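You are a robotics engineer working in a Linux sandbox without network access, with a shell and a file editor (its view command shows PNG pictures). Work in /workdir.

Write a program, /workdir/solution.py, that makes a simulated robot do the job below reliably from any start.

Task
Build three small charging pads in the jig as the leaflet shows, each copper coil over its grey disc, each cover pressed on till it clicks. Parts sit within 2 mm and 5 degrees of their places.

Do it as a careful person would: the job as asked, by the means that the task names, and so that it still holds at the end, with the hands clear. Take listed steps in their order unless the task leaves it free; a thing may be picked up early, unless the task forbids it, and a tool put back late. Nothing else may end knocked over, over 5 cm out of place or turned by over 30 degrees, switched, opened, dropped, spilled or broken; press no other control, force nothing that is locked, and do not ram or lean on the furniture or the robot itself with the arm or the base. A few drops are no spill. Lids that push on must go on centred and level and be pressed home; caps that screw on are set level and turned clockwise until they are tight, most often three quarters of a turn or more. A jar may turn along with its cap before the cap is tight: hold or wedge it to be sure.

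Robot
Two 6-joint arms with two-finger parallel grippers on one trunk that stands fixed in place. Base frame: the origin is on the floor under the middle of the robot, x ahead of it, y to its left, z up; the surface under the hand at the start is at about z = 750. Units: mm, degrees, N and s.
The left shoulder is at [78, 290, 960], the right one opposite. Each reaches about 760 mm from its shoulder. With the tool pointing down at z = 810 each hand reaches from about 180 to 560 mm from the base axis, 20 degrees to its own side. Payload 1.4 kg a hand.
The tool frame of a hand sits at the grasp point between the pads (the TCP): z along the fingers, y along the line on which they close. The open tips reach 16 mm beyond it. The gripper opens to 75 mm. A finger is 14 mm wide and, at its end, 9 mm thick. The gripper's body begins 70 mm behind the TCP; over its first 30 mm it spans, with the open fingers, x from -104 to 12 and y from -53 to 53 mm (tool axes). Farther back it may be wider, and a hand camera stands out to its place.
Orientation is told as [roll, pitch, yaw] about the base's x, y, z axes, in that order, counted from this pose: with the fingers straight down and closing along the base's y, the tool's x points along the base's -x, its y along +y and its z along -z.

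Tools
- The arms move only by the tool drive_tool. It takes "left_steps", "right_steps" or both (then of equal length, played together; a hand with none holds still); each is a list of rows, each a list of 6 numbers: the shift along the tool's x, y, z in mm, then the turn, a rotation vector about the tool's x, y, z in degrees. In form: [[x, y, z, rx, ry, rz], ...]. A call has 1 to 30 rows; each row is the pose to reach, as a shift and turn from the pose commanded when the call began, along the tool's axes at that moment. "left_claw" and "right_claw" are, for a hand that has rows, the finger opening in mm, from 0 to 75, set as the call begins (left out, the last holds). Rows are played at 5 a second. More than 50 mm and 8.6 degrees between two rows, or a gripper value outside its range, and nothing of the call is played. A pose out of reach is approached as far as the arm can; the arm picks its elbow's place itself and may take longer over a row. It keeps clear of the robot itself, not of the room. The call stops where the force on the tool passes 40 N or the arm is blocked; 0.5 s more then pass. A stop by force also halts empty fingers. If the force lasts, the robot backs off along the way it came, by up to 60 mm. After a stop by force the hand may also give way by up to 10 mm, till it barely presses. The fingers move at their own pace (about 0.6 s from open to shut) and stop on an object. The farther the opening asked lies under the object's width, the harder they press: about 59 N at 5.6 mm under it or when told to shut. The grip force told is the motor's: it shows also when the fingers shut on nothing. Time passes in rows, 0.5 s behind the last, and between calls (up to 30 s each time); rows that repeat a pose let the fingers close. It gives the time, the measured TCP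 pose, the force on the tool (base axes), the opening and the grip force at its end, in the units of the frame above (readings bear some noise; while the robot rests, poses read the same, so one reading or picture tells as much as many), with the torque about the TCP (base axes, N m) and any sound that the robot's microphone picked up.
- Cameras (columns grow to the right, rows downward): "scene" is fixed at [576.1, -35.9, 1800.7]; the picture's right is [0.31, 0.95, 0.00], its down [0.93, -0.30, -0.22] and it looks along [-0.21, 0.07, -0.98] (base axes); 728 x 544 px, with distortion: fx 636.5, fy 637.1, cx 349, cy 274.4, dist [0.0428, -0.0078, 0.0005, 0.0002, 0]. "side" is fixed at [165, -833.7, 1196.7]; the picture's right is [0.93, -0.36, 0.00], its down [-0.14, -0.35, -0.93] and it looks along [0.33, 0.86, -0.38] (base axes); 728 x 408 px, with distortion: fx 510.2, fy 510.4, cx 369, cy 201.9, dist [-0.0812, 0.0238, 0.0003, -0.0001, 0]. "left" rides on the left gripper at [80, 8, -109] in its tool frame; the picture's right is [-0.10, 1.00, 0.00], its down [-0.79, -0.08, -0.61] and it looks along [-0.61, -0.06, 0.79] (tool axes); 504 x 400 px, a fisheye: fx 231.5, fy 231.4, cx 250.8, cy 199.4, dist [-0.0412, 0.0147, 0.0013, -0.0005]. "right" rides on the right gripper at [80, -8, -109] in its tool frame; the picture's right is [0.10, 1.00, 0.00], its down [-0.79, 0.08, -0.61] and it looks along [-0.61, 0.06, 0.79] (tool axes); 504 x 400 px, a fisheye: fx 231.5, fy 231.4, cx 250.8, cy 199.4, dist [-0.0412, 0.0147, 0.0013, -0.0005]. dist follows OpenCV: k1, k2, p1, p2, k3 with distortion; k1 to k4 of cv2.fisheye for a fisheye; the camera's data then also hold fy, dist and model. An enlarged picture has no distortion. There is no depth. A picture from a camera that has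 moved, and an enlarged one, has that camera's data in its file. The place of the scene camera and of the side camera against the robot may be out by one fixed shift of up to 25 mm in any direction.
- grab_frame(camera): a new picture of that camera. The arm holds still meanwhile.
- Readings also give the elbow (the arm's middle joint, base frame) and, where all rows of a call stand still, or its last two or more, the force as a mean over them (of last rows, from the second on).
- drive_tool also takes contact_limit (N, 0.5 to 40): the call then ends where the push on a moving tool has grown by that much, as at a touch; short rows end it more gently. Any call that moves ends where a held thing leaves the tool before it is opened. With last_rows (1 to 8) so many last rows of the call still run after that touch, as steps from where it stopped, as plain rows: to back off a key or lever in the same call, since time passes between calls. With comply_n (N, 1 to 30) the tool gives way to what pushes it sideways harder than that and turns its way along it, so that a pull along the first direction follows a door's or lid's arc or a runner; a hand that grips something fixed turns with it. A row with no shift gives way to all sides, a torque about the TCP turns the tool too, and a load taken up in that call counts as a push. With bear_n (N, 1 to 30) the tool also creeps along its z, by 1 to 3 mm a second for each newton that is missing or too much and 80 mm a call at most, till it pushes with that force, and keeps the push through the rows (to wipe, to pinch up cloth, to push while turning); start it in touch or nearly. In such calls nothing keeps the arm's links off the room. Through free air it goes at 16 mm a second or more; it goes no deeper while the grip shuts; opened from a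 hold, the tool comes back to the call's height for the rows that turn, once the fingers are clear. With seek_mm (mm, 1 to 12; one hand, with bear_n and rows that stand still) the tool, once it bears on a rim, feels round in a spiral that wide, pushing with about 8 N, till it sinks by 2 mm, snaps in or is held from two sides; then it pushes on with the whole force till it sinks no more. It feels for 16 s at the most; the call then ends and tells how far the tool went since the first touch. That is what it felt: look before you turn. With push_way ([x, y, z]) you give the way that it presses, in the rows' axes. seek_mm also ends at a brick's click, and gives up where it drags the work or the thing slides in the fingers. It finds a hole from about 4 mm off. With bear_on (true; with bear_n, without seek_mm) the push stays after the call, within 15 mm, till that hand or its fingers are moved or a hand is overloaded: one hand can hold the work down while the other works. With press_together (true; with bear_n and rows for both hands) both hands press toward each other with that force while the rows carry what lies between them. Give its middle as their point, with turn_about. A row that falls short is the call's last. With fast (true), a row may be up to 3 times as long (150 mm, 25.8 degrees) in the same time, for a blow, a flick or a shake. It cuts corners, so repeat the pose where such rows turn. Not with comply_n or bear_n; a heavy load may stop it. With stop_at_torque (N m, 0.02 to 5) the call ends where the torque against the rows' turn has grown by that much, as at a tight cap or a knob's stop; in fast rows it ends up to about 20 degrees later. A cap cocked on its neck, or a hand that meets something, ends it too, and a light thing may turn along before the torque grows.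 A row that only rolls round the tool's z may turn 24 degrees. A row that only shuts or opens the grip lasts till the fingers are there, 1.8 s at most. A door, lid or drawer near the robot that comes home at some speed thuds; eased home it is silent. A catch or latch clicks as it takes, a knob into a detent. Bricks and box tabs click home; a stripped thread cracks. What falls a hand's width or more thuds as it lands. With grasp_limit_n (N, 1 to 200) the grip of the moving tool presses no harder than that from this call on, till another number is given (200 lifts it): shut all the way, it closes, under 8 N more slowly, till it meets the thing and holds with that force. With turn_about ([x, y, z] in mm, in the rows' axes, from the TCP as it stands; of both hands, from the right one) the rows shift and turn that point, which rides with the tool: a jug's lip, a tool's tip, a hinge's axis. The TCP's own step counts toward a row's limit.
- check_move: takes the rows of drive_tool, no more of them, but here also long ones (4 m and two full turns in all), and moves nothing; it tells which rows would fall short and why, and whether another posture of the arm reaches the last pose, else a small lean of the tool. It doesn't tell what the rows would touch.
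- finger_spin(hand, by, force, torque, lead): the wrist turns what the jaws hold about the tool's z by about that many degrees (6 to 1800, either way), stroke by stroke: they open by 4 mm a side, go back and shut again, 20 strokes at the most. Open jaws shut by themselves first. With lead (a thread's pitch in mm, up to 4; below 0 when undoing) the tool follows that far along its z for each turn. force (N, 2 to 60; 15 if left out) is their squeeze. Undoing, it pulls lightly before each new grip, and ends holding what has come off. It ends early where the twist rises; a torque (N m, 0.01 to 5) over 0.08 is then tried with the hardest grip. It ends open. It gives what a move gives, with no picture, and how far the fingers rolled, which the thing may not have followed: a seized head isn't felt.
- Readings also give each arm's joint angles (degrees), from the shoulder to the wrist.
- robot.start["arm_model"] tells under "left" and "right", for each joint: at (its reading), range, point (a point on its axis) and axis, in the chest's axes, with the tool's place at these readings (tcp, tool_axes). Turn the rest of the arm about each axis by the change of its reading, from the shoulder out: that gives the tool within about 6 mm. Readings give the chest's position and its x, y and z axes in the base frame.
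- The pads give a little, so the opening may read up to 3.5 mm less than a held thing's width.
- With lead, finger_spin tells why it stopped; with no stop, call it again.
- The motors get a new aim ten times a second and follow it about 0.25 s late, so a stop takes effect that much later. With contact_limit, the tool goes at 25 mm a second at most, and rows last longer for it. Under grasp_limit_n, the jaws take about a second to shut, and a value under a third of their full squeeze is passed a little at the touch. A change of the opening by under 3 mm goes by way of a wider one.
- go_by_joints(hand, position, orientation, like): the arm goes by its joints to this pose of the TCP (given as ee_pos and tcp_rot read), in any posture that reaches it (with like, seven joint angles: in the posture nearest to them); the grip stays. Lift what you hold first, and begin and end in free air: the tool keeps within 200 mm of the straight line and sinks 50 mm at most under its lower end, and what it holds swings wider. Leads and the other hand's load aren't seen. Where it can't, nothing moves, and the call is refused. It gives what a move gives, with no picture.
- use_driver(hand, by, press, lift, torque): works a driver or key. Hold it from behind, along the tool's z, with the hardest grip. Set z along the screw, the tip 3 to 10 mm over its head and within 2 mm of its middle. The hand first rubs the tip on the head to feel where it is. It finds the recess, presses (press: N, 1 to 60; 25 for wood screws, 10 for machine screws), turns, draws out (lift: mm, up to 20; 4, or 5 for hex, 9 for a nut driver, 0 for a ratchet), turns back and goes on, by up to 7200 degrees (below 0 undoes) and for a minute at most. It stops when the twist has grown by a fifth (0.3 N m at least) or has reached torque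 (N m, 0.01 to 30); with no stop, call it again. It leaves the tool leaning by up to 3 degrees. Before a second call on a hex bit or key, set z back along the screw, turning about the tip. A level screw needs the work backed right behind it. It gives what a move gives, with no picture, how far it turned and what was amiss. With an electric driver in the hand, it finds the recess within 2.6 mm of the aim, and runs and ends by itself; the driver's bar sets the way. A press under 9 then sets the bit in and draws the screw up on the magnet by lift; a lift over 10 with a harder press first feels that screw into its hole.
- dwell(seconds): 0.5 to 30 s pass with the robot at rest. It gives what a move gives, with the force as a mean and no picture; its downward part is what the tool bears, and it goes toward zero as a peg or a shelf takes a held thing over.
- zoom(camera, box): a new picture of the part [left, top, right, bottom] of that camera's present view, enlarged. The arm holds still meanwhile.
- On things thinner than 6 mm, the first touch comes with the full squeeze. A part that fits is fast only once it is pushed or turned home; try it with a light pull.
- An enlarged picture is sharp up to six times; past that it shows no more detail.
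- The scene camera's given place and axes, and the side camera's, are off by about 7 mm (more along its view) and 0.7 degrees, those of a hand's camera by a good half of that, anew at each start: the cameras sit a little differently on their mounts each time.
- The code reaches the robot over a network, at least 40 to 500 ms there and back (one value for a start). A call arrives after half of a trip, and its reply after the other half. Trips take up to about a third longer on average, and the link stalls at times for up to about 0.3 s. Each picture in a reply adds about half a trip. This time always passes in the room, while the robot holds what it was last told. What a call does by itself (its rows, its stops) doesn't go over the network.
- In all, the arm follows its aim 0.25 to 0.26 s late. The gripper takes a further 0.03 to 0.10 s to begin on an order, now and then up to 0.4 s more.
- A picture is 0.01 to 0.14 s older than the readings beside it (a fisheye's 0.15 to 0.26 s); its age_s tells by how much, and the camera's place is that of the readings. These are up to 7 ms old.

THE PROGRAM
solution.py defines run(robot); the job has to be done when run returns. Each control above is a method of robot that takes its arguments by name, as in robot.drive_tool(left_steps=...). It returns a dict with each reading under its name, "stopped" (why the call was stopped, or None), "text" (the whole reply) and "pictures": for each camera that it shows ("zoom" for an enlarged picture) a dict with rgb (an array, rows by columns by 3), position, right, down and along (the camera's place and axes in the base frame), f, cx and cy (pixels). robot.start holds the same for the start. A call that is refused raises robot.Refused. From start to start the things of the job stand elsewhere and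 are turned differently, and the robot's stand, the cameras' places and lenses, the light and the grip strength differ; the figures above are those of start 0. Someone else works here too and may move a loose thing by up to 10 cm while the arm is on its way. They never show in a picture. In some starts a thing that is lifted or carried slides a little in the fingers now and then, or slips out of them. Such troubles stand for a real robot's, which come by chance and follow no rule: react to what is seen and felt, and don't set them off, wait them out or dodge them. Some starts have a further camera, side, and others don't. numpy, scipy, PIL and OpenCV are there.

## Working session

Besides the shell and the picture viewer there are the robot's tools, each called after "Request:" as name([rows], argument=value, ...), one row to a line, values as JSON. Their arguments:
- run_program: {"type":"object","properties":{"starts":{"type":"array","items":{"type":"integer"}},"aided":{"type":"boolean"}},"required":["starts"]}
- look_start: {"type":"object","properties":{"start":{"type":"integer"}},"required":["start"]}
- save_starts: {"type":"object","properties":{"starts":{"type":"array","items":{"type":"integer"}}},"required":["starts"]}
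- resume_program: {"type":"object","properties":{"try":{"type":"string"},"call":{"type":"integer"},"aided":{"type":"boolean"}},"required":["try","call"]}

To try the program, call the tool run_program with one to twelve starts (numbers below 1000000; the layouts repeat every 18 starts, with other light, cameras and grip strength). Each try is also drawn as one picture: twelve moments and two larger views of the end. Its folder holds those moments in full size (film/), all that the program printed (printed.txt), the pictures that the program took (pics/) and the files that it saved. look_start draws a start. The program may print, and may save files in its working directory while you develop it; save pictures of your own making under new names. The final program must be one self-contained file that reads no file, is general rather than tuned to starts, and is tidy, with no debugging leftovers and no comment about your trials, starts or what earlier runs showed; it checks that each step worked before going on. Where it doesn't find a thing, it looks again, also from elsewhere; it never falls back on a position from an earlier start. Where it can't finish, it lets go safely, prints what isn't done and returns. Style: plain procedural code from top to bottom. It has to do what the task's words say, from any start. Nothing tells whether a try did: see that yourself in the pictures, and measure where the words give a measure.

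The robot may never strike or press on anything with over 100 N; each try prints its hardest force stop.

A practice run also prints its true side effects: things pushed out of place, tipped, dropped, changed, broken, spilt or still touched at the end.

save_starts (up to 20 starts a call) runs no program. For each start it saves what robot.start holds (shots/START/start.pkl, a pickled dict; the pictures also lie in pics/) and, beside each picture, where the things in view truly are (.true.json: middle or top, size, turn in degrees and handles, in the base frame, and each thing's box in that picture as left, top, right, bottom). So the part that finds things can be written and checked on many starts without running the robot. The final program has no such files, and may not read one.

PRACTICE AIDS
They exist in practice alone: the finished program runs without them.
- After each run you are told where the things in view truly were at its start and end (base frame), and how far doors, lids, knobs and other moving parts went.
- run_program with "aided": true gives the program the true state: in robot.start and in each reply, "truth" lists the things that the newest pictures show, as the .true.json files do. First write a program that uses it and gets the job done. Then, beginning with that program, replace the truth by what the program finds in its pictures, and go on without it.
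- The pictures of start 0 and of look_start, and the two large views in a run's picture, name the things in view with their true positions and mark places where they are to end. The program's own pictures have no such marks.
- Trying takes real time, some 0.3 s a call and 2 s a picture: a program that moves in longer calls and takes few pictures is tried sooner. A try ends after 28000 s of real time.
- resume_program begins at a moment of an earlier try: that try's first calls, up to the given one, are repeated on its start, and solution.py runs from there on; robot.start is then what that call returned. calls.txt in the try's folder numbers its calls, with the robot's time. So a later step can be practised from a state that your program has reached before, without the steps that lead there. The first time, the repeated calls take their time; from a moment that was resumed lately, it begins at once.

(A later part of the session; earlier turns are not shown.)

```bash
cd /workdir/dev; cat p3_arm.py
```

```text
# ---------------------------------------------------------------- kinematics

LEAST_ELBOW = 27.0
DEAD_BAND = np.array([0.38, 1.35, 0.6, 0.55, 0.75, 0.8])
WOBBLE = 0.42
SHOULDER = np.eye(6)[1]


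def make_arm(start, name):
    spec = start['arm_model'][name]
    chest = pose(start['chest position'], np.array(start['chest axes']).T)
    joints = [k for k, (low, high) in enumerate(spec['range']) if high > low]
    axes = np.array(spec['axis'])[joints] @ chest[:3, :3].T
    limits = np.array(spec['range'])[joints].T + [[5], [-5]]
    limits[0, 2] = LEAST_ELBOW
    return dict(name=name, side=1 if name == 'left' else -1, joints=joints, zero=np.array(spec['at'])[joints],
                points=apply(chest, np.array(spec['point'])[joints]), axes=axes / np.linalg.norm(axes, axis=1)[:, None],
                tool=chest @ pose(spec['tcp'], turn(turn_vector(np.array(spec['tool_axes']).T))), limits=limits,
                rests={(k, sense): [] for k in range(6) for sense in (1, -1)}, sense=np.zeros(6),
                mount=inv(read_pose(start, name)) @ cam_pose(start['pictures'][name]),
                sights=[], holds=None, parked=False, ready=False)


def read_pose(reply, name):
    return pose(reply[name + '_ee_pos'], tool_axes(reply[name + '_tcp_rot']))


def forward(arm, q):
    """The tool's pose as the motors tell it at joint angles q, and its Jacobian."""
    T, points, axes = np.eye(4), np.empty((6, 3)), np.empty((6, 3))
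    for k, (point, axis, angle) in enumerate(zip(arm['points'], arm['axes'], q - arm['zero'])):
        points[k], axes[k] = T[:3, :3] @ point + T[:3, 3], T[:3, :3] @ axis
        R = turn(axis * angle)
        T = T @ pose(point - R @ point, R)
    T = T @ arm['tool']
    return T, np.r_[np.radians(np.cross(axes, T[:3, 3] - points)).T, axes.T]


def solve(arm, T, q, limited=True):
    """Joint angles near q that come closest to the tool pose T, keeping its orientation first."""
    low, high = arm['limits'] if limited else (-360, 360)
    weight = np.array([1, 1, 3, 15, 15, 15.0])
    q = np.clip(q, low, high)
    for _ in range(40):
        A, J = forward(arm, q)
        e, J = gap(A, T) * weight, J * weight[:, None]
        for _ in range(3):
            d = np.linalg.solve(J.T @ J + 1e-3 * np.eye(6), J.T @ e)
            stuck = ((q <= low) & (d < 0)) | ((q >= high) & (d > 0))
            if not stuck.any():
                break
            J[:, stuck] = 0
        before, q = q, np.clip(q + d * min(1, 20 / (np.abs(d).max() + 1e-9)), low, high)
        if np.abs(q - before).max() < 2e-3:
            break
    return q


# ---------------------------------------------------------------- where the hand truly is
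# Each look tells how far the hand lies from its reading. A Gaussian process over joint and base offsets
# carries these sights over to other postures.

def error_basis(arm, q):
    T, J = forward(arm, q)
    B = np.eye(6)
    B[:3, 3:] = np.radians(np.cross(np.eye(3), T[:3, 3] - (400, 0, RESTING))).T
    return np.c_[J, B]


def error_spread(apart, age):
    """Covariance of the twelve offsets between two looks, so many degrees and so many looks apart."""
    steady = np.array([4, 4, 4, 4, 4, 4, 20, 20, 8, 0.3, 0.3, 1.0])
    by_posture = np.array([0.3, 0.4, 0.4, 0.4, 0.4, 0.4, 1.5, 1.5, 1.5, 0.1, 0.1, 0.1])
    passing = np.array([0.2, 0.1, 0.1, 0.15, 0.25, 0.2, 0.6, 0.6, 0.6, 0.1, 0.1, 0.1])
    return (steady ** 2 + by_posture ** 2 * np.exp(-0.5 * (apart[..., None] / 30) ** 2)
            + passing ** 2 * np.exp(-age[..., None] / 3))


def learn_error(arm, T):
    """Takes in that the tool truly is at T now."""
    sights = arm['sights']
    sights.append((arm['q'], error_basis(arm, arm['q']), gap(forward(arm, arm['q'])[0], T)))
    if len(sights) > 60:
        Q = np.array([s[0] for s in sights])
        apart = np.linalg.norm(Q[:, None] - Q, axis=2) + np.tril(np.full((len(Q), len(Q)), 1e3))
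        del sights[apart[:-8].min(1).argmin()]
    Q, F, E = (np.array(column) for column in zip(*sights))
    n = np.arange(len(Q))
    spread = error_spread(np.linalg.norm(Q[:, None] - Q, axis=2), np.abs(n[:, None] - n))
    K = np.einsum('iak,ijk,jbk->iajb', F, spread, F, optimize=True).reshape(E.size, E.size)
    K += np.diag(np.tile([0.005, 0.005, 0.005, 0.002, 0.002, 0.002], len(Q)))
    arm['pulls'] = Q, np.einsum('iak,ia->ik', F, np.linalg.solve(K, E.ravel()).reshape(E.shape))


def arm_error(arm, q):
    if not arm['sights']:
        return np.zeros(6)
    Q, pulls = arm['pulls']
    spread = error_spread(np.linalg.norm(Q - q, axis=1), np.arange(len(Q))[::-1])
    return error_basis(arm, q) @ (spread * pulls).sum(0)


def hand_pose(arm, q=None):
    q = arm['q'] if q is None else q
    return nudged(forward(arm, q)[0], arm_error(arm, q))


def joints_for(arm, T, q):
    """Joint readings near q at which the tool truly is at T."""
    for _ in range(6):
        before, q = q, solve(arm, nudged(T, -arm_error(arm, q)), q)
        if np.abs(q - before).max() < 0.05:
            break
    return q


def outward(arm, T):
    """The direction from the arm's shoulder to the pose T."""
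    way = T[:2, 3] - arm['points'][0, :2]
    return np.degrees(np.arctan2(way[1], way[0]))


def posture(arm, T):
    """Joint readings with the elbow up for the true tool pose T, and how far they fall short of it."""
    q = joints_for(arm, T, np.array([-outward(arm, T), 40, 80, 55, 90, 0]))
    e = gap(hand_pose(arm, q), T)
    return q, np.linalg.norm(e[:3]) + 5 * np.linalg.norm(e[3:])


# ---------------------------------------------------------------- moving

def listen(cell, reply):
    """Counts the clicks that a reply tells of."""
    cell['snaps'] += any('heard' in line and 'snap' in line for line in reply.get('text', '').splitlines())
    [print('SOUND', line[:150]) for line in reply.get('text', '').splitlines() if any(w in line.lower() for w in ('sound', 'click', 'hear', 'thud', 'snap'))]  #D
    return reply


def take_readings(cell, reply):
    for arm in cell['arms']:
        name = arm['name']
        arm['q'] = solve(arm, read_pose(reply, name), np.array(reply[name + '_joint angles'])[arm['joints']], False)
        arm['width'] = reply[name + '_gripper_width']
        arm['force'] = np.array(reply[name + '_contact_force'])  #D
        if arm['holds'] and arm['width'] < arm['slip width']:
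            print('NOTE slipped', arm['holds']['kind'], arm['width'], reply['time'], hand_pose(arm)[:3, 3])  #D
            arm['holds'].update(T=hand_pose(arm) @ arm['grip'], lost=True)
            arm['holds'] = None
    cell['time'] = reply['time']  #D
    return listen(cell, reply)


def jump(cell, arm, q):
    """Goes by the joints, which also makes the commanded pose known."""
    arm['aim'] = forward(arm, q + (lags(arm, q, 1) + lags(arm, q, -1)) / 2)[0]
    like = np.zeros(7)
    like[arm['joints']] = q
    try:
        take_readings(cell, cell['robot'].go_by_joints(hand=arm['name'], position=arm['aim'][:3, 3].tolist(),
                                                       orientation=tool_angles(arm['aim']).tolist(), like=like.tolist()))
    except cell['robot'].Refused:
        print('NOTE jump refused')  #D
        arm['aim'] = forward(arm, arm['q'])[0]
    print('   jump miss', arm['q'] - q)  #D


def play(cell, arm, aims, claw=None, **options):
    """Commands the tool through the poses aims, in as many rows and calls as that takes."""
    path = [arm['aim']]
    for T in aims:
        start, d = path[-1], gap(path[-1], T)
        n = int(max(np.linalg.norm(d[:3]) / 48, np.linalg.norm(d[3:]) / 8.2)) + 1
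        path += [nudged(start, d * k / n) for k in range(1, n + 1)]
    if claw is not None:
        options[arm['name'] + '_claw'] = float(np.clip(claw, 0, 75))
    for first in range(1, len(path), 30):
        rows = [gap(np.eye(4), inv(arm['aim']) @ T).tolist() for T in path[first:first + 30]]
        reply = take_readings(cell, cell['robot'].drive_tool(**{arm['name'] + '_steps': rows}, **options))
        arm['aim'] = path[first + len(rows) - 1]
        pickle.dump(dict(name=arm['name'], aim=solve(arm, arm['aim'], arm['q'], False), q=arm['q'], J=forward(arm, arm['q'])[1], w=np.r_[arm['force'], reply[arm['name'] + '_torque']], opt=options, stopped=reply['stopped'], text=reply['text'], held=bool(arm['holds'])), open('moves.pkl', 'ab'))  #D
        [print('REACH', line[:150]) for line in reply['text'].splitlines() if 'out of reach' in line.lower()]  #D
        if reply['stopped']:
            print('STOPPED', reply['stopped'])  #D
            jump(cell, arm, arm['q'])
            break
    return reply


def lags(arm, q, sense):
    """How far behind its aim each joint comes to rest near q when it runs in the direction sense."""
    out = sense * DEAD_BAND
    for k in range(6):
        if arm['rests'][k, sense]:
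            Q, lag, trust = (np.array(column[::-1]) for column in zip(*arm['rests'][k, sense][-60:]))
            near, age = np.exp(-0.5 * ((Q - q)[:, :3] ** 2).sum(1) / 10 ** 2), np.arange(len(Q))
            weight = trust * (0.02 + near * (0.15 + 0.6 ** age))
            out[k] = (weight @ lag + 0.05 * out[k]) / (weight.sum() + 0.05)
    return out


def follow(cell, arm, path, claw=None, push=False):
    """Leads the joints along a path of readings, aiming ahead of each by its lag.

    The wrist's aim wobbles inside its dead band, which keeps the robot's own pose solver from resting early.
    At the end the aim goes to the middle of the dead band, where nothing creeps, unless the hand is to push.
    """
    start = before = arm['q']
    ahead, behind = lags(arm, path[-1], 1), lags(arm, path[-1], -1)
    middle, band = (ahead + behind) / 2, (ahead - behind) / 2
    sense, aims = np.zeros(6), []
    for q in path:
        moves = np.abs(q - before) > 0.03
        sense, before = np.where(moves, np.sign(q - before), sense), np.where(moves, q, before)
        aims.append(q + middle + band * sense)
    rows = np.array([(start + middle + aims[0]) / 2] + aims + aims[-1:] * 3)
    rows[::-1, 5] += WOBBLE * ((-1.0) ** np.arange(len(rows)) * (sense[5] or 1) - sense[5])
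    if not push:
        rows = np.vstack([rows, path[-1] + middle + np.r_[0.5 * (band * sense)[:5], -WOBBLE * (sense[5] or 1)], path[-1] + middle])
    stopped = play(cell, arm, [forward(arm, q)[0] for q in rows], claw)['stopped']
    arm['parked'], arm['sense'] = False, np.where(sense, sense, arm['sense'])
    for k in np.flatnonzero(sense * (not stopped and not push)):
        stuck = abs(arm['q'][k] - start[k]) < min(0.08, 0.5 * abs(path[-1][k] - start[k]))
        lag = sense[k] * np.clip(sense[k] * (aims[-1][k] - arm['q'][k]) + 0.15 * stuck, 0, 2.5 * DEAD_BAND[k])
        arm['rests'][k, sense[k]].append((arm['q'], lag, 0.3 if len(path) > 6 else 1.0))
    print('   move %.1fs' % cell['time'], 'dq', path[-1] - start, 'miss', arm['q'] - path[-1], gap(forward(arm, path[-1])[0], forward(arm, arm['q'])[0])[:3]) if cell.get('loud') else 0  #D
    pickle.dump(dict(name=arm['name'], start=start, goal=path[-1], q=arm['q'], aim=aims[-1], sense=sense, n=len(path), push=push, last=path[-1] - ([start] + path)[-2]), open('follows.pkl', 'ab'))  #D
    return not stopped


def straight(arm, q, T, step):
    """Joint readings that take the tool from where it is at q to the true pose T in a line."""
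    here = hand_pose(arm, q)
    d, path = gap(here, T), [q]
    n = int(max(np.linalg.norm(d[:3]) / step, np.linalg.norm(d[3:]) * 4 / step)) + 1
    for k in range(1, n + 1):
        path.append(joints_for(arm, nudged(here, d * k / n), path[-1]))
    return path[1:]


def move(cell, arm, T, claw=None, step=6.0, push=False):
    return follow(cell, arm, straight(arm, arm['q'], T, step), claw, push)


def tip_gap(A, B):
    """Shift and turn of the fingertips from tool pose A to B: along the hand's heading, across it and up."""
    tip = pose((0, 0, 15))
    return (gap(A @ tip, B @ tip).reshape(2, 3) @ turn((0, 0, yaw_of(B)))).ravel()


def miss(arm, q, T, hover=0):
    """The way from joint angles q to the true pose T, or to the place hover above T on the shoulder's arc."""
    error = tip_gap(hand_pose(arm, q), T)
    if hover:
        arc = tip_gap(hand_pose(arm, q + SHOULDER), T) - error
        error[:2] -= error[2] * arc[:2] / arc[2]
        error[2] += hover
    return error


def adjust(cell, arm, T, tolerance, hover=0, push=False):
    """A short move toward the true pose T by as few joints as will do, since each one lands a little off."""
    q, tolerance = arm['q'], np.array(tolerance)
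    error = miss(arm, q, T, hover) / tolerance
    J = np.array([error - miss(arm, q + d, T, hover) / tolerance for d in np.eye(6)]).T
    options = []
    for used in itertools.product((0, 1), repeat=6):
        d = np.linalg.solve((J * used).T @ (J * used) + 0.01 * np.eye(6), (J * used).T @ error)
        d = np.clip(q + d, *(arm['limits'] + [[-3], [3]])) - q
        scatter = np.where(d * arm['sense'] > 0, 0.08, 0.14) * used
        options.append((((error - J @ d) ** 2).sum() + ((J * scatter) ** 2).sum() + 100 * (not any(used)), d))
    d = min(options, key=lambda o: o[0])[1]
    n = int(np.linalg.norm(J[:3] @ d * tolerance[:3]) / 3) + 1
    return follow(cell, arm, [q + d * k / n for k in range(1, n + 1)], push=push)


def swing(cell, arm, rise, push=False):
    """Raises or lowers the hand by the shoulder alone, whose arc no lag of any joint can bend."""
    q, n = arm['q'], int(abs(rise) / 2.5) + 1
    d = SHOULDER * rise / (forward(arm, q)[1][2] @ SHOULDER)
    return follow(cell, arm, [q + d * k / n for k in range(1, n + 1)], push=push)


def travel(cell, arm, T, claw=None):
    """Rises clear of the things on the table and swings over to the true pose T."""
    here, goal = hand_pose(arm), posture(arm, T)[0]
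    low = max(here[2, 3], min(T[2, 3], RESTING + 60))
    path = [arm['q']] + straight(arm, arm['q'], raised(here, low - here[2, 3]), 12)
    start = path[-1]
    d = gap(hand_pose(arm, start), T)
    n = int(max(np.linalg.norm(d[:3]) / 35, np.linalg.norm(d[3:]) / 7)) + 2
    for t in np.sin(np.arange(1, n + 1) / n * np.pi / 2):
        q = start + (goal - start) * t
        A = hand_pose(arm, q)
        path.append(joints_for(arm, raised(A, low + (T[2, 3] - low) * t - A[2, 3]), q))
    return follow(cell, arm, path[1:], claw)


def set_claw(cell, arm, width, **options):
    return play(cell, arm, [arm['aim']] * 2, width, **options)


def rest_pose(arm):
    return pose((260, 450 * arm['side'], 960), POINTING_DOWN)


def park(cell, arm):
    if not arm['parked']:
        travel(cell, arm, raised(hand_pose(arm), max(0, RESTING + 90 - hand_pose(arm)[2, 3])))
        travel(cell, arm, rest_pose(arm))
        arm['parked'] = True


# ---------------------------------------------------------------- looking with a hand

WIDE_VIEW, FINGER_VIEW = [110, 10, 390, 290], [172, 110, 332, 270]


def snap(cell, arm, box):
    reply = listen(cell, cell['robot'].zoom(camera=arm['name'], box=box))
    TRUTH(cell, reply)  #D
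    return dict(reply['pictures']['zoom'])


def TRUTH(cell, reply):  #D
    things = reply.get('truth') or []  #D
    things = things.get('things', []) if isinstance(things, dict) else things  #D
    if not cell.get('told'): cell['told'] = True; print('truth form', list(reply), str(reply.get('truth'))[:600])  #D
    try:  #D
        known = cell.setdefault('true', set())  #D
        for t in things:  #D
            key = (t['name'], *t['centre'], t.get('tilt', 0))  #D
            if key not in known and cell.get('n', 0) > 3: print('      true', t['name'], [round(v) for v in t['centre']], 'yaw', t['yaw'], 'tilt', t.get('tilt'))  #D
            known.add(key)  #D
    except Exception as e: print('truth error', e)  #D


def fingers(arm, models, T):
    return [dict(model=models[s], T=T @ pose((0, s * (arm['width'] / 2 + 0.17), 0)), sigma=np.zeros(6)) for s in (1, -1)]


def calibrate_mount(cell, arm):
    """Finds where the hand's camera sits from the outlines of the fingers at two openings."""
    bodies = []
    for width in (35, 75):
        set_claw(cell, arm, width)
        pic = snap(cell, arm, FINGER_VIEW)
        bodies += [dict(b, pics=[pic]) for b in fingers(arm, FINGER_OUTLINES, np.eye(4))]
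    fits = [fit(None, nudged(arm['mount'], np.r_[shift, 0, 0, 0]), (5, 5, 5, 0.3, 0.3, 0.3), bodies, (16, 10, 6, 4, 2, 1))
            for shift in ((0, 0, 0), (3, 3, 0), (-3, -3, 0))]
    mount, bodies = max(fits, key=lambda f: overall_match(f[1]))
    print('mount', arm['name'], gap(arm['mount'], mount), np.array([overall_match(f[1]) for f in fits]))  #D
    [DBG(cell, 'mount', b['pics'], mount, [c for c in bodies if c['pics'][0] is b['pics'][0]]) for b in bodies[::2]]  #D
    if overall_match(bodies) > 0.35:
        arm['mount'] = mount
    return overall_match(bodies) > 0.35


def hand_bulk(arm, T):
    return fingers(arm, FINGER_BULKS, T) + [dict(model=PALM, T=T, sigma=np.zeros(6))]


def see_grip(arm, pics):
    """Finds how the part sits in the fingers now, searching wider where it has slid or turned."""
    part, before = arm['holds'], arm['grip']

    def between_pads(T):
        return np.linalg.norm(gap(before, T)[:3]) < 10 and abs(gap(before, T)[1]) < 3

    body = dict(model=part['model'], T=before, sigma=np.array([2, 1, 2, 3, 4, 3.0]))
    bulk = hand_bulk(arm, np.eye(4))
    fits = refit(pics, arm['mount'], body, bulk, allowed=between_pads)
    if not fits or fits[0]['match'] < 0.9 * arm['grip match']:
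        turns = [(0, a, 0) for a in range(-32, 33, 8)]
        if part['kind'] == 'cover':
            square_up = np.degrees(np.cross(before[:3, 1], (0, np.sign(before[1, 1]), 0)))
            turns += [square_up * (a, 0, b) for a in (0, 0.5, 1) for b in (0, 0.5, 1)]
        starts = [nudged(before, np.r_[0, 0, 0, d]) for d in turns]
        fits = refit(pics, arm['mount'], body, bulk, starts, 8, between_pads, level=arm['mount'][:3, 2])
    part['match'] = fits[0]['match'] if fits else 0
    d = gap(before, fits[0]['T']) if fits else np.full(6, 99.)  #D
    print('  NOTE grip changed', d, '%.2f %.2f' % (part['match'], arm['grip match'])) if np.abs(d[:3]).max() > 2 or np.abs(d[3:]).max() > 3 else 0  #D
    if part['match'] > 0.3:
        arm['grip'], arm['grip match'] = fits[0]['T'], max(part['match'], 0.97 * min(arm['grip match'], 0.6))


def locate(arm, pics, world, degrees):
    """The camera's pose and the bodies of world as they best match the pictures, and whether these agree."""
    def scene_from(C):
        T, held = C @ inv(arm['mount']), arm['holds']
        riding = hand_bulk(arm, T) + ([dict(model=held['model'], T=T @ arm['grip'], sigma=np.zeros(6))] if held else [])
        return world + [dict(b, held=True) for b in riding]

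    expected, fits = hand_pose(arm) @ arm['mount'], []
    for reach in (degrees, 2 * degrees + 3):
        cameras = likely_cameras(pics[0], expected, scene_from(expected), reach) if reach else []
        spread = np.repeat([3 + 1.5 * reach, 0.8 + 0.3 * reach], 3)
        for C in cameras + [expected] * (not fits):
            fits.append(fit(pics[:1], C, spread, scene_from(C), (8, 5, 3, 1.5, 1) if reach else (6, 3, 1.5, 1)))
        C, bodies = max(fits, key=lambda f: overall_match(f[1]))
        wide = overall_match(bodies)
        if wide > 0.5:
            break
    if len(pics) > 1:
        C, bodies = fit(pics, C, spread, scene_from(C), (5, 3, 2, 1.5, 1), bodies)
    arm['wide'] = wide  #D
    return C, bodies, overall_match(bodies) > wide - 0.09


def look(cell, arm, degrees=0, loose=None, close=True, veil=None):
    """Matches the map to the hand's pictures and updates the hand's true pose, the map and the grip.

    degrees is how far the view may be from the expected one; loose is a body and how far it may have moved;
    veil is a body that only hides others. A stretched arm sways after a move, so it is given time to calm down.
    """
    hand = hand_pose(arm)
    things = [b for b in cell['bodies'] if not b.get('lost') and b is not arm['holds']
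              and np.linalg.norm(b['T'][:2, 3] - hand[:2, 3]) < (400 if 'slots' in b else 230)]
    world = [dict(b, sigma=np.array(loose[1]) if loose and b is loose[0] else b['sigma']) for b in things]
    if veil:
        world.append(dict(model=dict(veil['model'], W=0 * veil['model']['W']), T=veil['T'], sigma=np.zeros(6)))
    for pause in (0.5 * (arm['q'][2] < 60), 1):
        time.sleep(pause)
        pics = [snap(cell, arm, box) for box in [WIDE_VIEW] + [FINGER_VIEW] * bool(close or arm['holds'])]
        if arm['holds']:
            see_grip(arm, pics)
        C, bodies, agree = locate(arm, pics, world, degrees)
        if agree:
            break
        print('  NOTE swaying %.2f %.2f elbow %.0f' % (arm['wide'], overall_match(bodies), arm['q'][2]))  #D
    T = C @ inv(arm['mount'])
    good = overall_match(bodies) > 0.3 and (len(arm['sights']) < 3 or np.linalg.norm(gap(hand, T)[:3]) < 25)
    print('  look %d %s %.2f' % (cell.get('n', 0), arm['name'][0], overall_match(bodies)), '%.2f' % arm['wide'], 'off', gap(hand, T), ' '.join('%s:%.2f/%d' % (b.get('kind', 'held')[:2], b['match'], b['seen']) for b in bodies if b['seen'] > 15))  #D
    DBG(cell, '%.2f' % overall_match(bodies), pics, C, bodies)  #D
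    arm['view'] = pics, C if good else hand @ arm['mount']
    if not good:
        return False
    learn_error(arm, T)
    for thing, b in zip(things, bodies):
        thing['seen'], thing['match'] = b['seen'], b['match']
        if b['match'] > 0.3:
            least = (0.3, 0.3, 0.3, 0.3, 0.3, 0.05 if 'slots' in thing else 0.3)
            thing['T'], thing['sigma'] = b['T'], np.where(thing['sigma'] > 0, np.maximum(b['left'], least), 0)
            if 'nest' in thing:
                thing['T'] = nudged(thing['nest'], np.clip(gap(thing['nest'], b['T']), -1.2, 1.2))
    return True


def apart_from_others(cell, part):
    """A test of whether a pose is clear of the other parts that could be taken for this one."""
    others = [b['T'][:2, 3] for b in cell['bodies']
              if b is not part and not b.get('lost') and (b['kind'] == part['kind'] or b.get('stocked'))]
    return lambda T: np.linalg.norm(T[:2, 3] - np.reshape(others, (-1, 2)), axis=1).min(initial=99) > 14


def lacks_green(cell, pic, C, board):
    """How much less green the board looks than it did on its tray, allowing for this camera's colour cast."""
    around = flat(*board['T'][:2, 3], TABLE + 5), np.vstack([ring(r, 0) for r in (35, 50, 65)])
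    cast = np.median(colours(pic, C, *around) - colours(cell['first view'], cell['scene'], *around), axis=0)
    red, green, _ = np.median(inner_colours(pic, C, 'board', board['T']) - cast - board['colours'], axis=0)
    return max(0, red - green - 0.1)


def inspect(cell, arm, part, reach, starts=None):
    """Looks how a part lies that may be tilted and up to reach from where it is taken to be, or from the starts."""
    part['lost'] = True
    look(cell, arm, 2, veil=None if starts else part)
    pics, C = arm['view']
    body = dict(part, sigma=np.array(STRAY_SIGMA if starts else (2, 2, 2, 4, 4, 2.0)))
    fits = refit_part(pics, C, body, hand_bulk(arm, C @ inv(arm['mount'])), starts or tilted(part['T'], [10]), reach,
                      apart_from_others(cell, part), 10 if starts else 5)
    if starts and part['kind'] == 'board':
        fits = sorted((dict(b, score=b['score'] - lacks_green(cell, pics[0], C, b)) for b in fits), key=lambda b: -b['score'])
    print('  inspect', np.array([b['score'] for b in fits]), gap(part['T'], fits[0]['T']) if fits else '', 'BACK' if fits and is_overturned(fits[0]) else '')  #D
    DBG(cell, 'inspect', pics, C, fits[:1])  #D
    if fits and fits[0]['score'] > (0.35 if starts else 0.3):
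        part.update(model=fits[0]['model'], T=fits[0]['T'], sigma=np.array([1, 1, 1, 2, 2, 1.0]), lost=False)
    return not part['lost']


def DBG(cell, text, pics, C, bodies):  #D
    n = cell['n'] = cell.get('n', 0) + 1  #D
    keep = [{k: (b[k] if k != 'model' else next((name for name, m in MODELS.items() if m is b[k]), None)) for k in ('model', 'T', 'sigma', 'held', 'match', 'seen') if k in b} for b in bodies]  #D
    views = [dict(pic={k: v for k, v in pic.items() if isinstance(k, str) and k not in ('slopes', 'rgb')}, jpg=cv2.imencode('.png', pic['rgb'])[1], marks=[(outline(pic, C, b, bodies)[1].astype(np.float32), bool(b.get('held'))) for b in bodies]) for pic in pics]  #D
    pickle.dump(dict(views=views, C=C, bodies=keep, text=text), open('look%03d.pkl' % (n - 1), 'wb'))  #D


def wake(cell, arm):
    """Parks the other arm and, the first time, finds out where this one's hand and camera truly are."""
    for other in cell['arms']:
        if other is not arm:
            park(cell, other)
    jig = cell['jig']['T']
    for x, y, z in ((70, 80, 130), (30, 100, 150), (100, 40, 140)):
        if not arm['ready']:
            travel(cell, arm, pose(apply(jig, (x, y * arm['side'], z)), POINTING_DOWN))
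            arm['ready'] = calibrate_mount(cell, arm) and look(cell, arm, 14, close=False)
    return arm['ready']
```

```bash
cd /workdir; for r in runs/03[012]_start*; do echo $r; grep -E "^==|closed|feel" $r/log.txt | cut -c1-150 | paste -sd' ' | sed 's/== /\n== /g' | grep -E "90," | cut -c1-220; done | head -70; cat dev/sm.sh dev/ep.sh
```

```text
runs/030_start0
== turn [431.81  67.73 766.  ] tilt 0 yaw 1 left (15, 90, 0, 14, -4) 4 at [430.83  67.79] 90.0 45.4   closed 16.8 
== turn [435.78  62.53 765.81] tilt 1 yaw -2 left (15, 90, 0, 14, -4) 15 at [431.19  67.8 ] 90.0 364.1   feel True   closed 18.3 
runs/030_start1
== turn [513.74  97.2  766.  ] tilt 0 yaw -1 left (15, 90, 0, 14, -4) 5 at [512.94  97.19] 90.0 50.2   closed 16.3 
== turn [512.13  -3.41 766.  ] tilt 0 yaw -1 left (15, 90, 0, 14, -4) 5 at [512.52  97.4 ] 90.0 265.8   closed 16.7   feel False   closed 42.5
runs/030_start4
== turn [385.43  89.44 766.  ] tilt 0 yaw 0 left (15, 90, 0, 14, -4) 4 at [385.33  89.27] 90.0 51.9   closed 16.6   feel False   closed 43.2 
== lay board [359.35  65.31 752.8 ] tilt 10 yaw 92 left (0, -90, 0, 0, -2.2) 11 497.9   feel True   closed 16.1 
== turn [386.12 -11.42 766.  ] tilt 0 yaw 0 right (0, 90, 0, 14, -4) 46 at [386.48  89.46] -90.0 564.1
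runs/030_start9
== lay board [474.33  53.07 766.  ] tilt 0 yaw 1 left (0, -90, 0, 0, -2.2) 8 46.8   closed 16.1 
== turn [504.85 104.01 758.04] tilt 1 yaw 0 left (15, 90, 0, 14, -4) 15 at [473.69  53.03] 90.0 101.8 
== turn [504.62 103.2  758.58] tilt 4 yaw -0 left (2, 90, 0, 14, -4) 25 at [473.65  53.14] 90.0 151.0   feel False   closed 16.7 
== turn [475.81 -47.53 766.  ] tilt 0 yaw 1 right (15, -90, 0, -14, -4) 5 at [473.32  52.86] -90.0 433.4   closed 16.8
runs/031_start0
== turn [ 435.1 -132.6  766. ] tilt 0 yaw 1 right (15, -90, 0, -14, -5) 4 38.1   closed 16.4   feel True   closed 42.9 
== lay board [ 552.97 -131.51  773.12] tilt 34 yaw 53 right (60, -90, 0, 0, -2.2) 88 376.9
runs/031_start1
== turn [ 510.22 -103.08  766.  ] tilt 0 yaw -1 right (15, -90, 0, -14, -5) 5 40.8   closed 16.5   feel False   closed 15.8 
== board [ 522.67 -125.14  761.31] to [ 509.43 -102.62] right (5, 90, 0, 0, -2.2) 41 309.9   feel False   closed 16.0
runs/031_start4
== turn [ 386.98 -110.55  766.  ] tilt 0 yaw 0 right (15, -90, 0, -14, -5) 4 44.5   closed 16.7   feel True   closed 43.1 
== board [ 454.41 -155.76  756.28] to [ 387.8  -110.63] right (5, 90, 0, 0, -2.2) 135 385.6
runs/031_start9
== turn [ 477.39 -147.43  766.  ] tilt 0 yaw 1 right (15, -90, 0, -14, -5) 4 38.9   closed 16.3   feel True   closed 43.1 
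runs/032_start0
== turn [ 435.16 -132.63  766.  ] tilt 0 yaw 1 right (15, -90, 0, -14, -5) 4 55.1   closed 16.0   feel False   closed 43.2 
== board [436.21 -82.96 760.35] to [ 434.12 -132.33] right (0, -90, 0, 0, -2.2) 14 210.3   feel True   closed 0.1 
== board [436.95 -82.61 760.35] to [ 434.08 -132.22] right (0, 90, 0, 0, -2.2) 16 272.6   feel True   closed 0.0 
runs/032_start1
== turn [ 510.41 -102.94  766.  ] tilt 0 yaw -1 right (15, -90, 0, -14, -5) 5 58.3   closed 16.6   feel True   closed 17.8 
== board [509.48 -71.71 765.3 ] to [502.02 -75.62] right (0, -90, 0, 0, -2.2) 25 242.7   feel True   closed 16.2 
== turn [502.96 -74.5  769.7 ] tilt 11 yaw 0 right (15, -90, 0, -14, -5) 18 312.5   feel False   closed 16.7 
== turn [504.86 -76.78 766.69] tilt 0 yaw 0 right (15, -90, 0, -14, -5) 15 386.1   feel False   closed 16.1
runs/032_start4
== turn [ 386.98 -110.55  766.  ] tilt 0 yaw 0 right (15, -90, 0, -14, -5) 4 60.0   closed 16.6   feel False   closed 42.9 
== board [389.39 -60.5  762.39] to [ 387.06 -110.81] right (0, 90, 0, 0, -2.2) 14 227.8 
== board [388.81 -60.95 763.51] to [ 387.15 -110.93] right (0, 90, 0, 0, -2.2) 14 283.2   feel True   closed 0.0
runs/032_start9
== turn [ 477.41 -147.45  766.  ] tilt 0 yaw 1 right (15, -90, 0, -14, -5) 4 56.5   closed 16.5   feel False   closed 43.2 
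== board [483.15 -93.79 759.65] to [ 476.5  -147.07] right (0, -90, 0, 0, -2.2) 14 209.7   feel True   closed 0.1 
== board [482.91 -93.89 759.26] to [ 476.49 -147.06] right (0, 90, 0, 0, -2.2) 16 274.4   feel True   closed 0.0 
== board [483.82 -93.46 759.49] to [ 476.58 -147.03] right (0, -90, 0, 0, -2.2) 24 334.6   feel True   closed 0.1 
== board [485.37 -92.56 759.4 ] to [ 476.64 -146.95] right (0, 90, 0, 0, -2.2) 26 408.1   feel True   closed 0.0
#!/bin/bash
for f in /workdir/runs/$1*/log.txt; do echo "--- $f" | sed 's/.*runs.//; s/.log.txt//' | tr '\n' ' '; grep "^==\|NOTE\|FAIL\|STOPPED\|REACH\|pressed\|SOUND" $f | sed -E 's/ +/ /g; s/\[ /[/g; s/ \]/]/g; s/([0-9])\.[0-9]*/\1/g; s/ ?NOTE //' | awk '/^==/{printf "%s@%s ", substr($2,1,3), $NF; next} /swaying/{printf "~"; next} /grip changed/{printf "g"; next} /SOUND.*snap/{printf "! "; next} /pressed/{printf "P%s ", $2; next} /STOPPED.*held/{next} {printf "{%s} ", substr($0,1,45)}'; echo; done
#!/bin/bash
# ep.sh RUN_START : one line per drop episode
for f in /workdir/runs/$1*/log.txt; do echo "--- $f" | sed 's/.*runs.//; s/.log.txt//' | tr '\n' ' '; awk '/^== lay/{s=s "L"; next} /^==/{k=$2; s=s "c"} /test drop/{s=s "D"} /NOTE slipped/{s=s "S"} /NOTE lost/{s=s "?"} /NOTE found/{s=s "f" $NF} /not seated/{s=s "n"} /FAIL/{s=s "FAIL"} /CHECKPOINT/{printf "%s:%s ", substr(k,1,2), s; s=""}' $f; echo; done
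```

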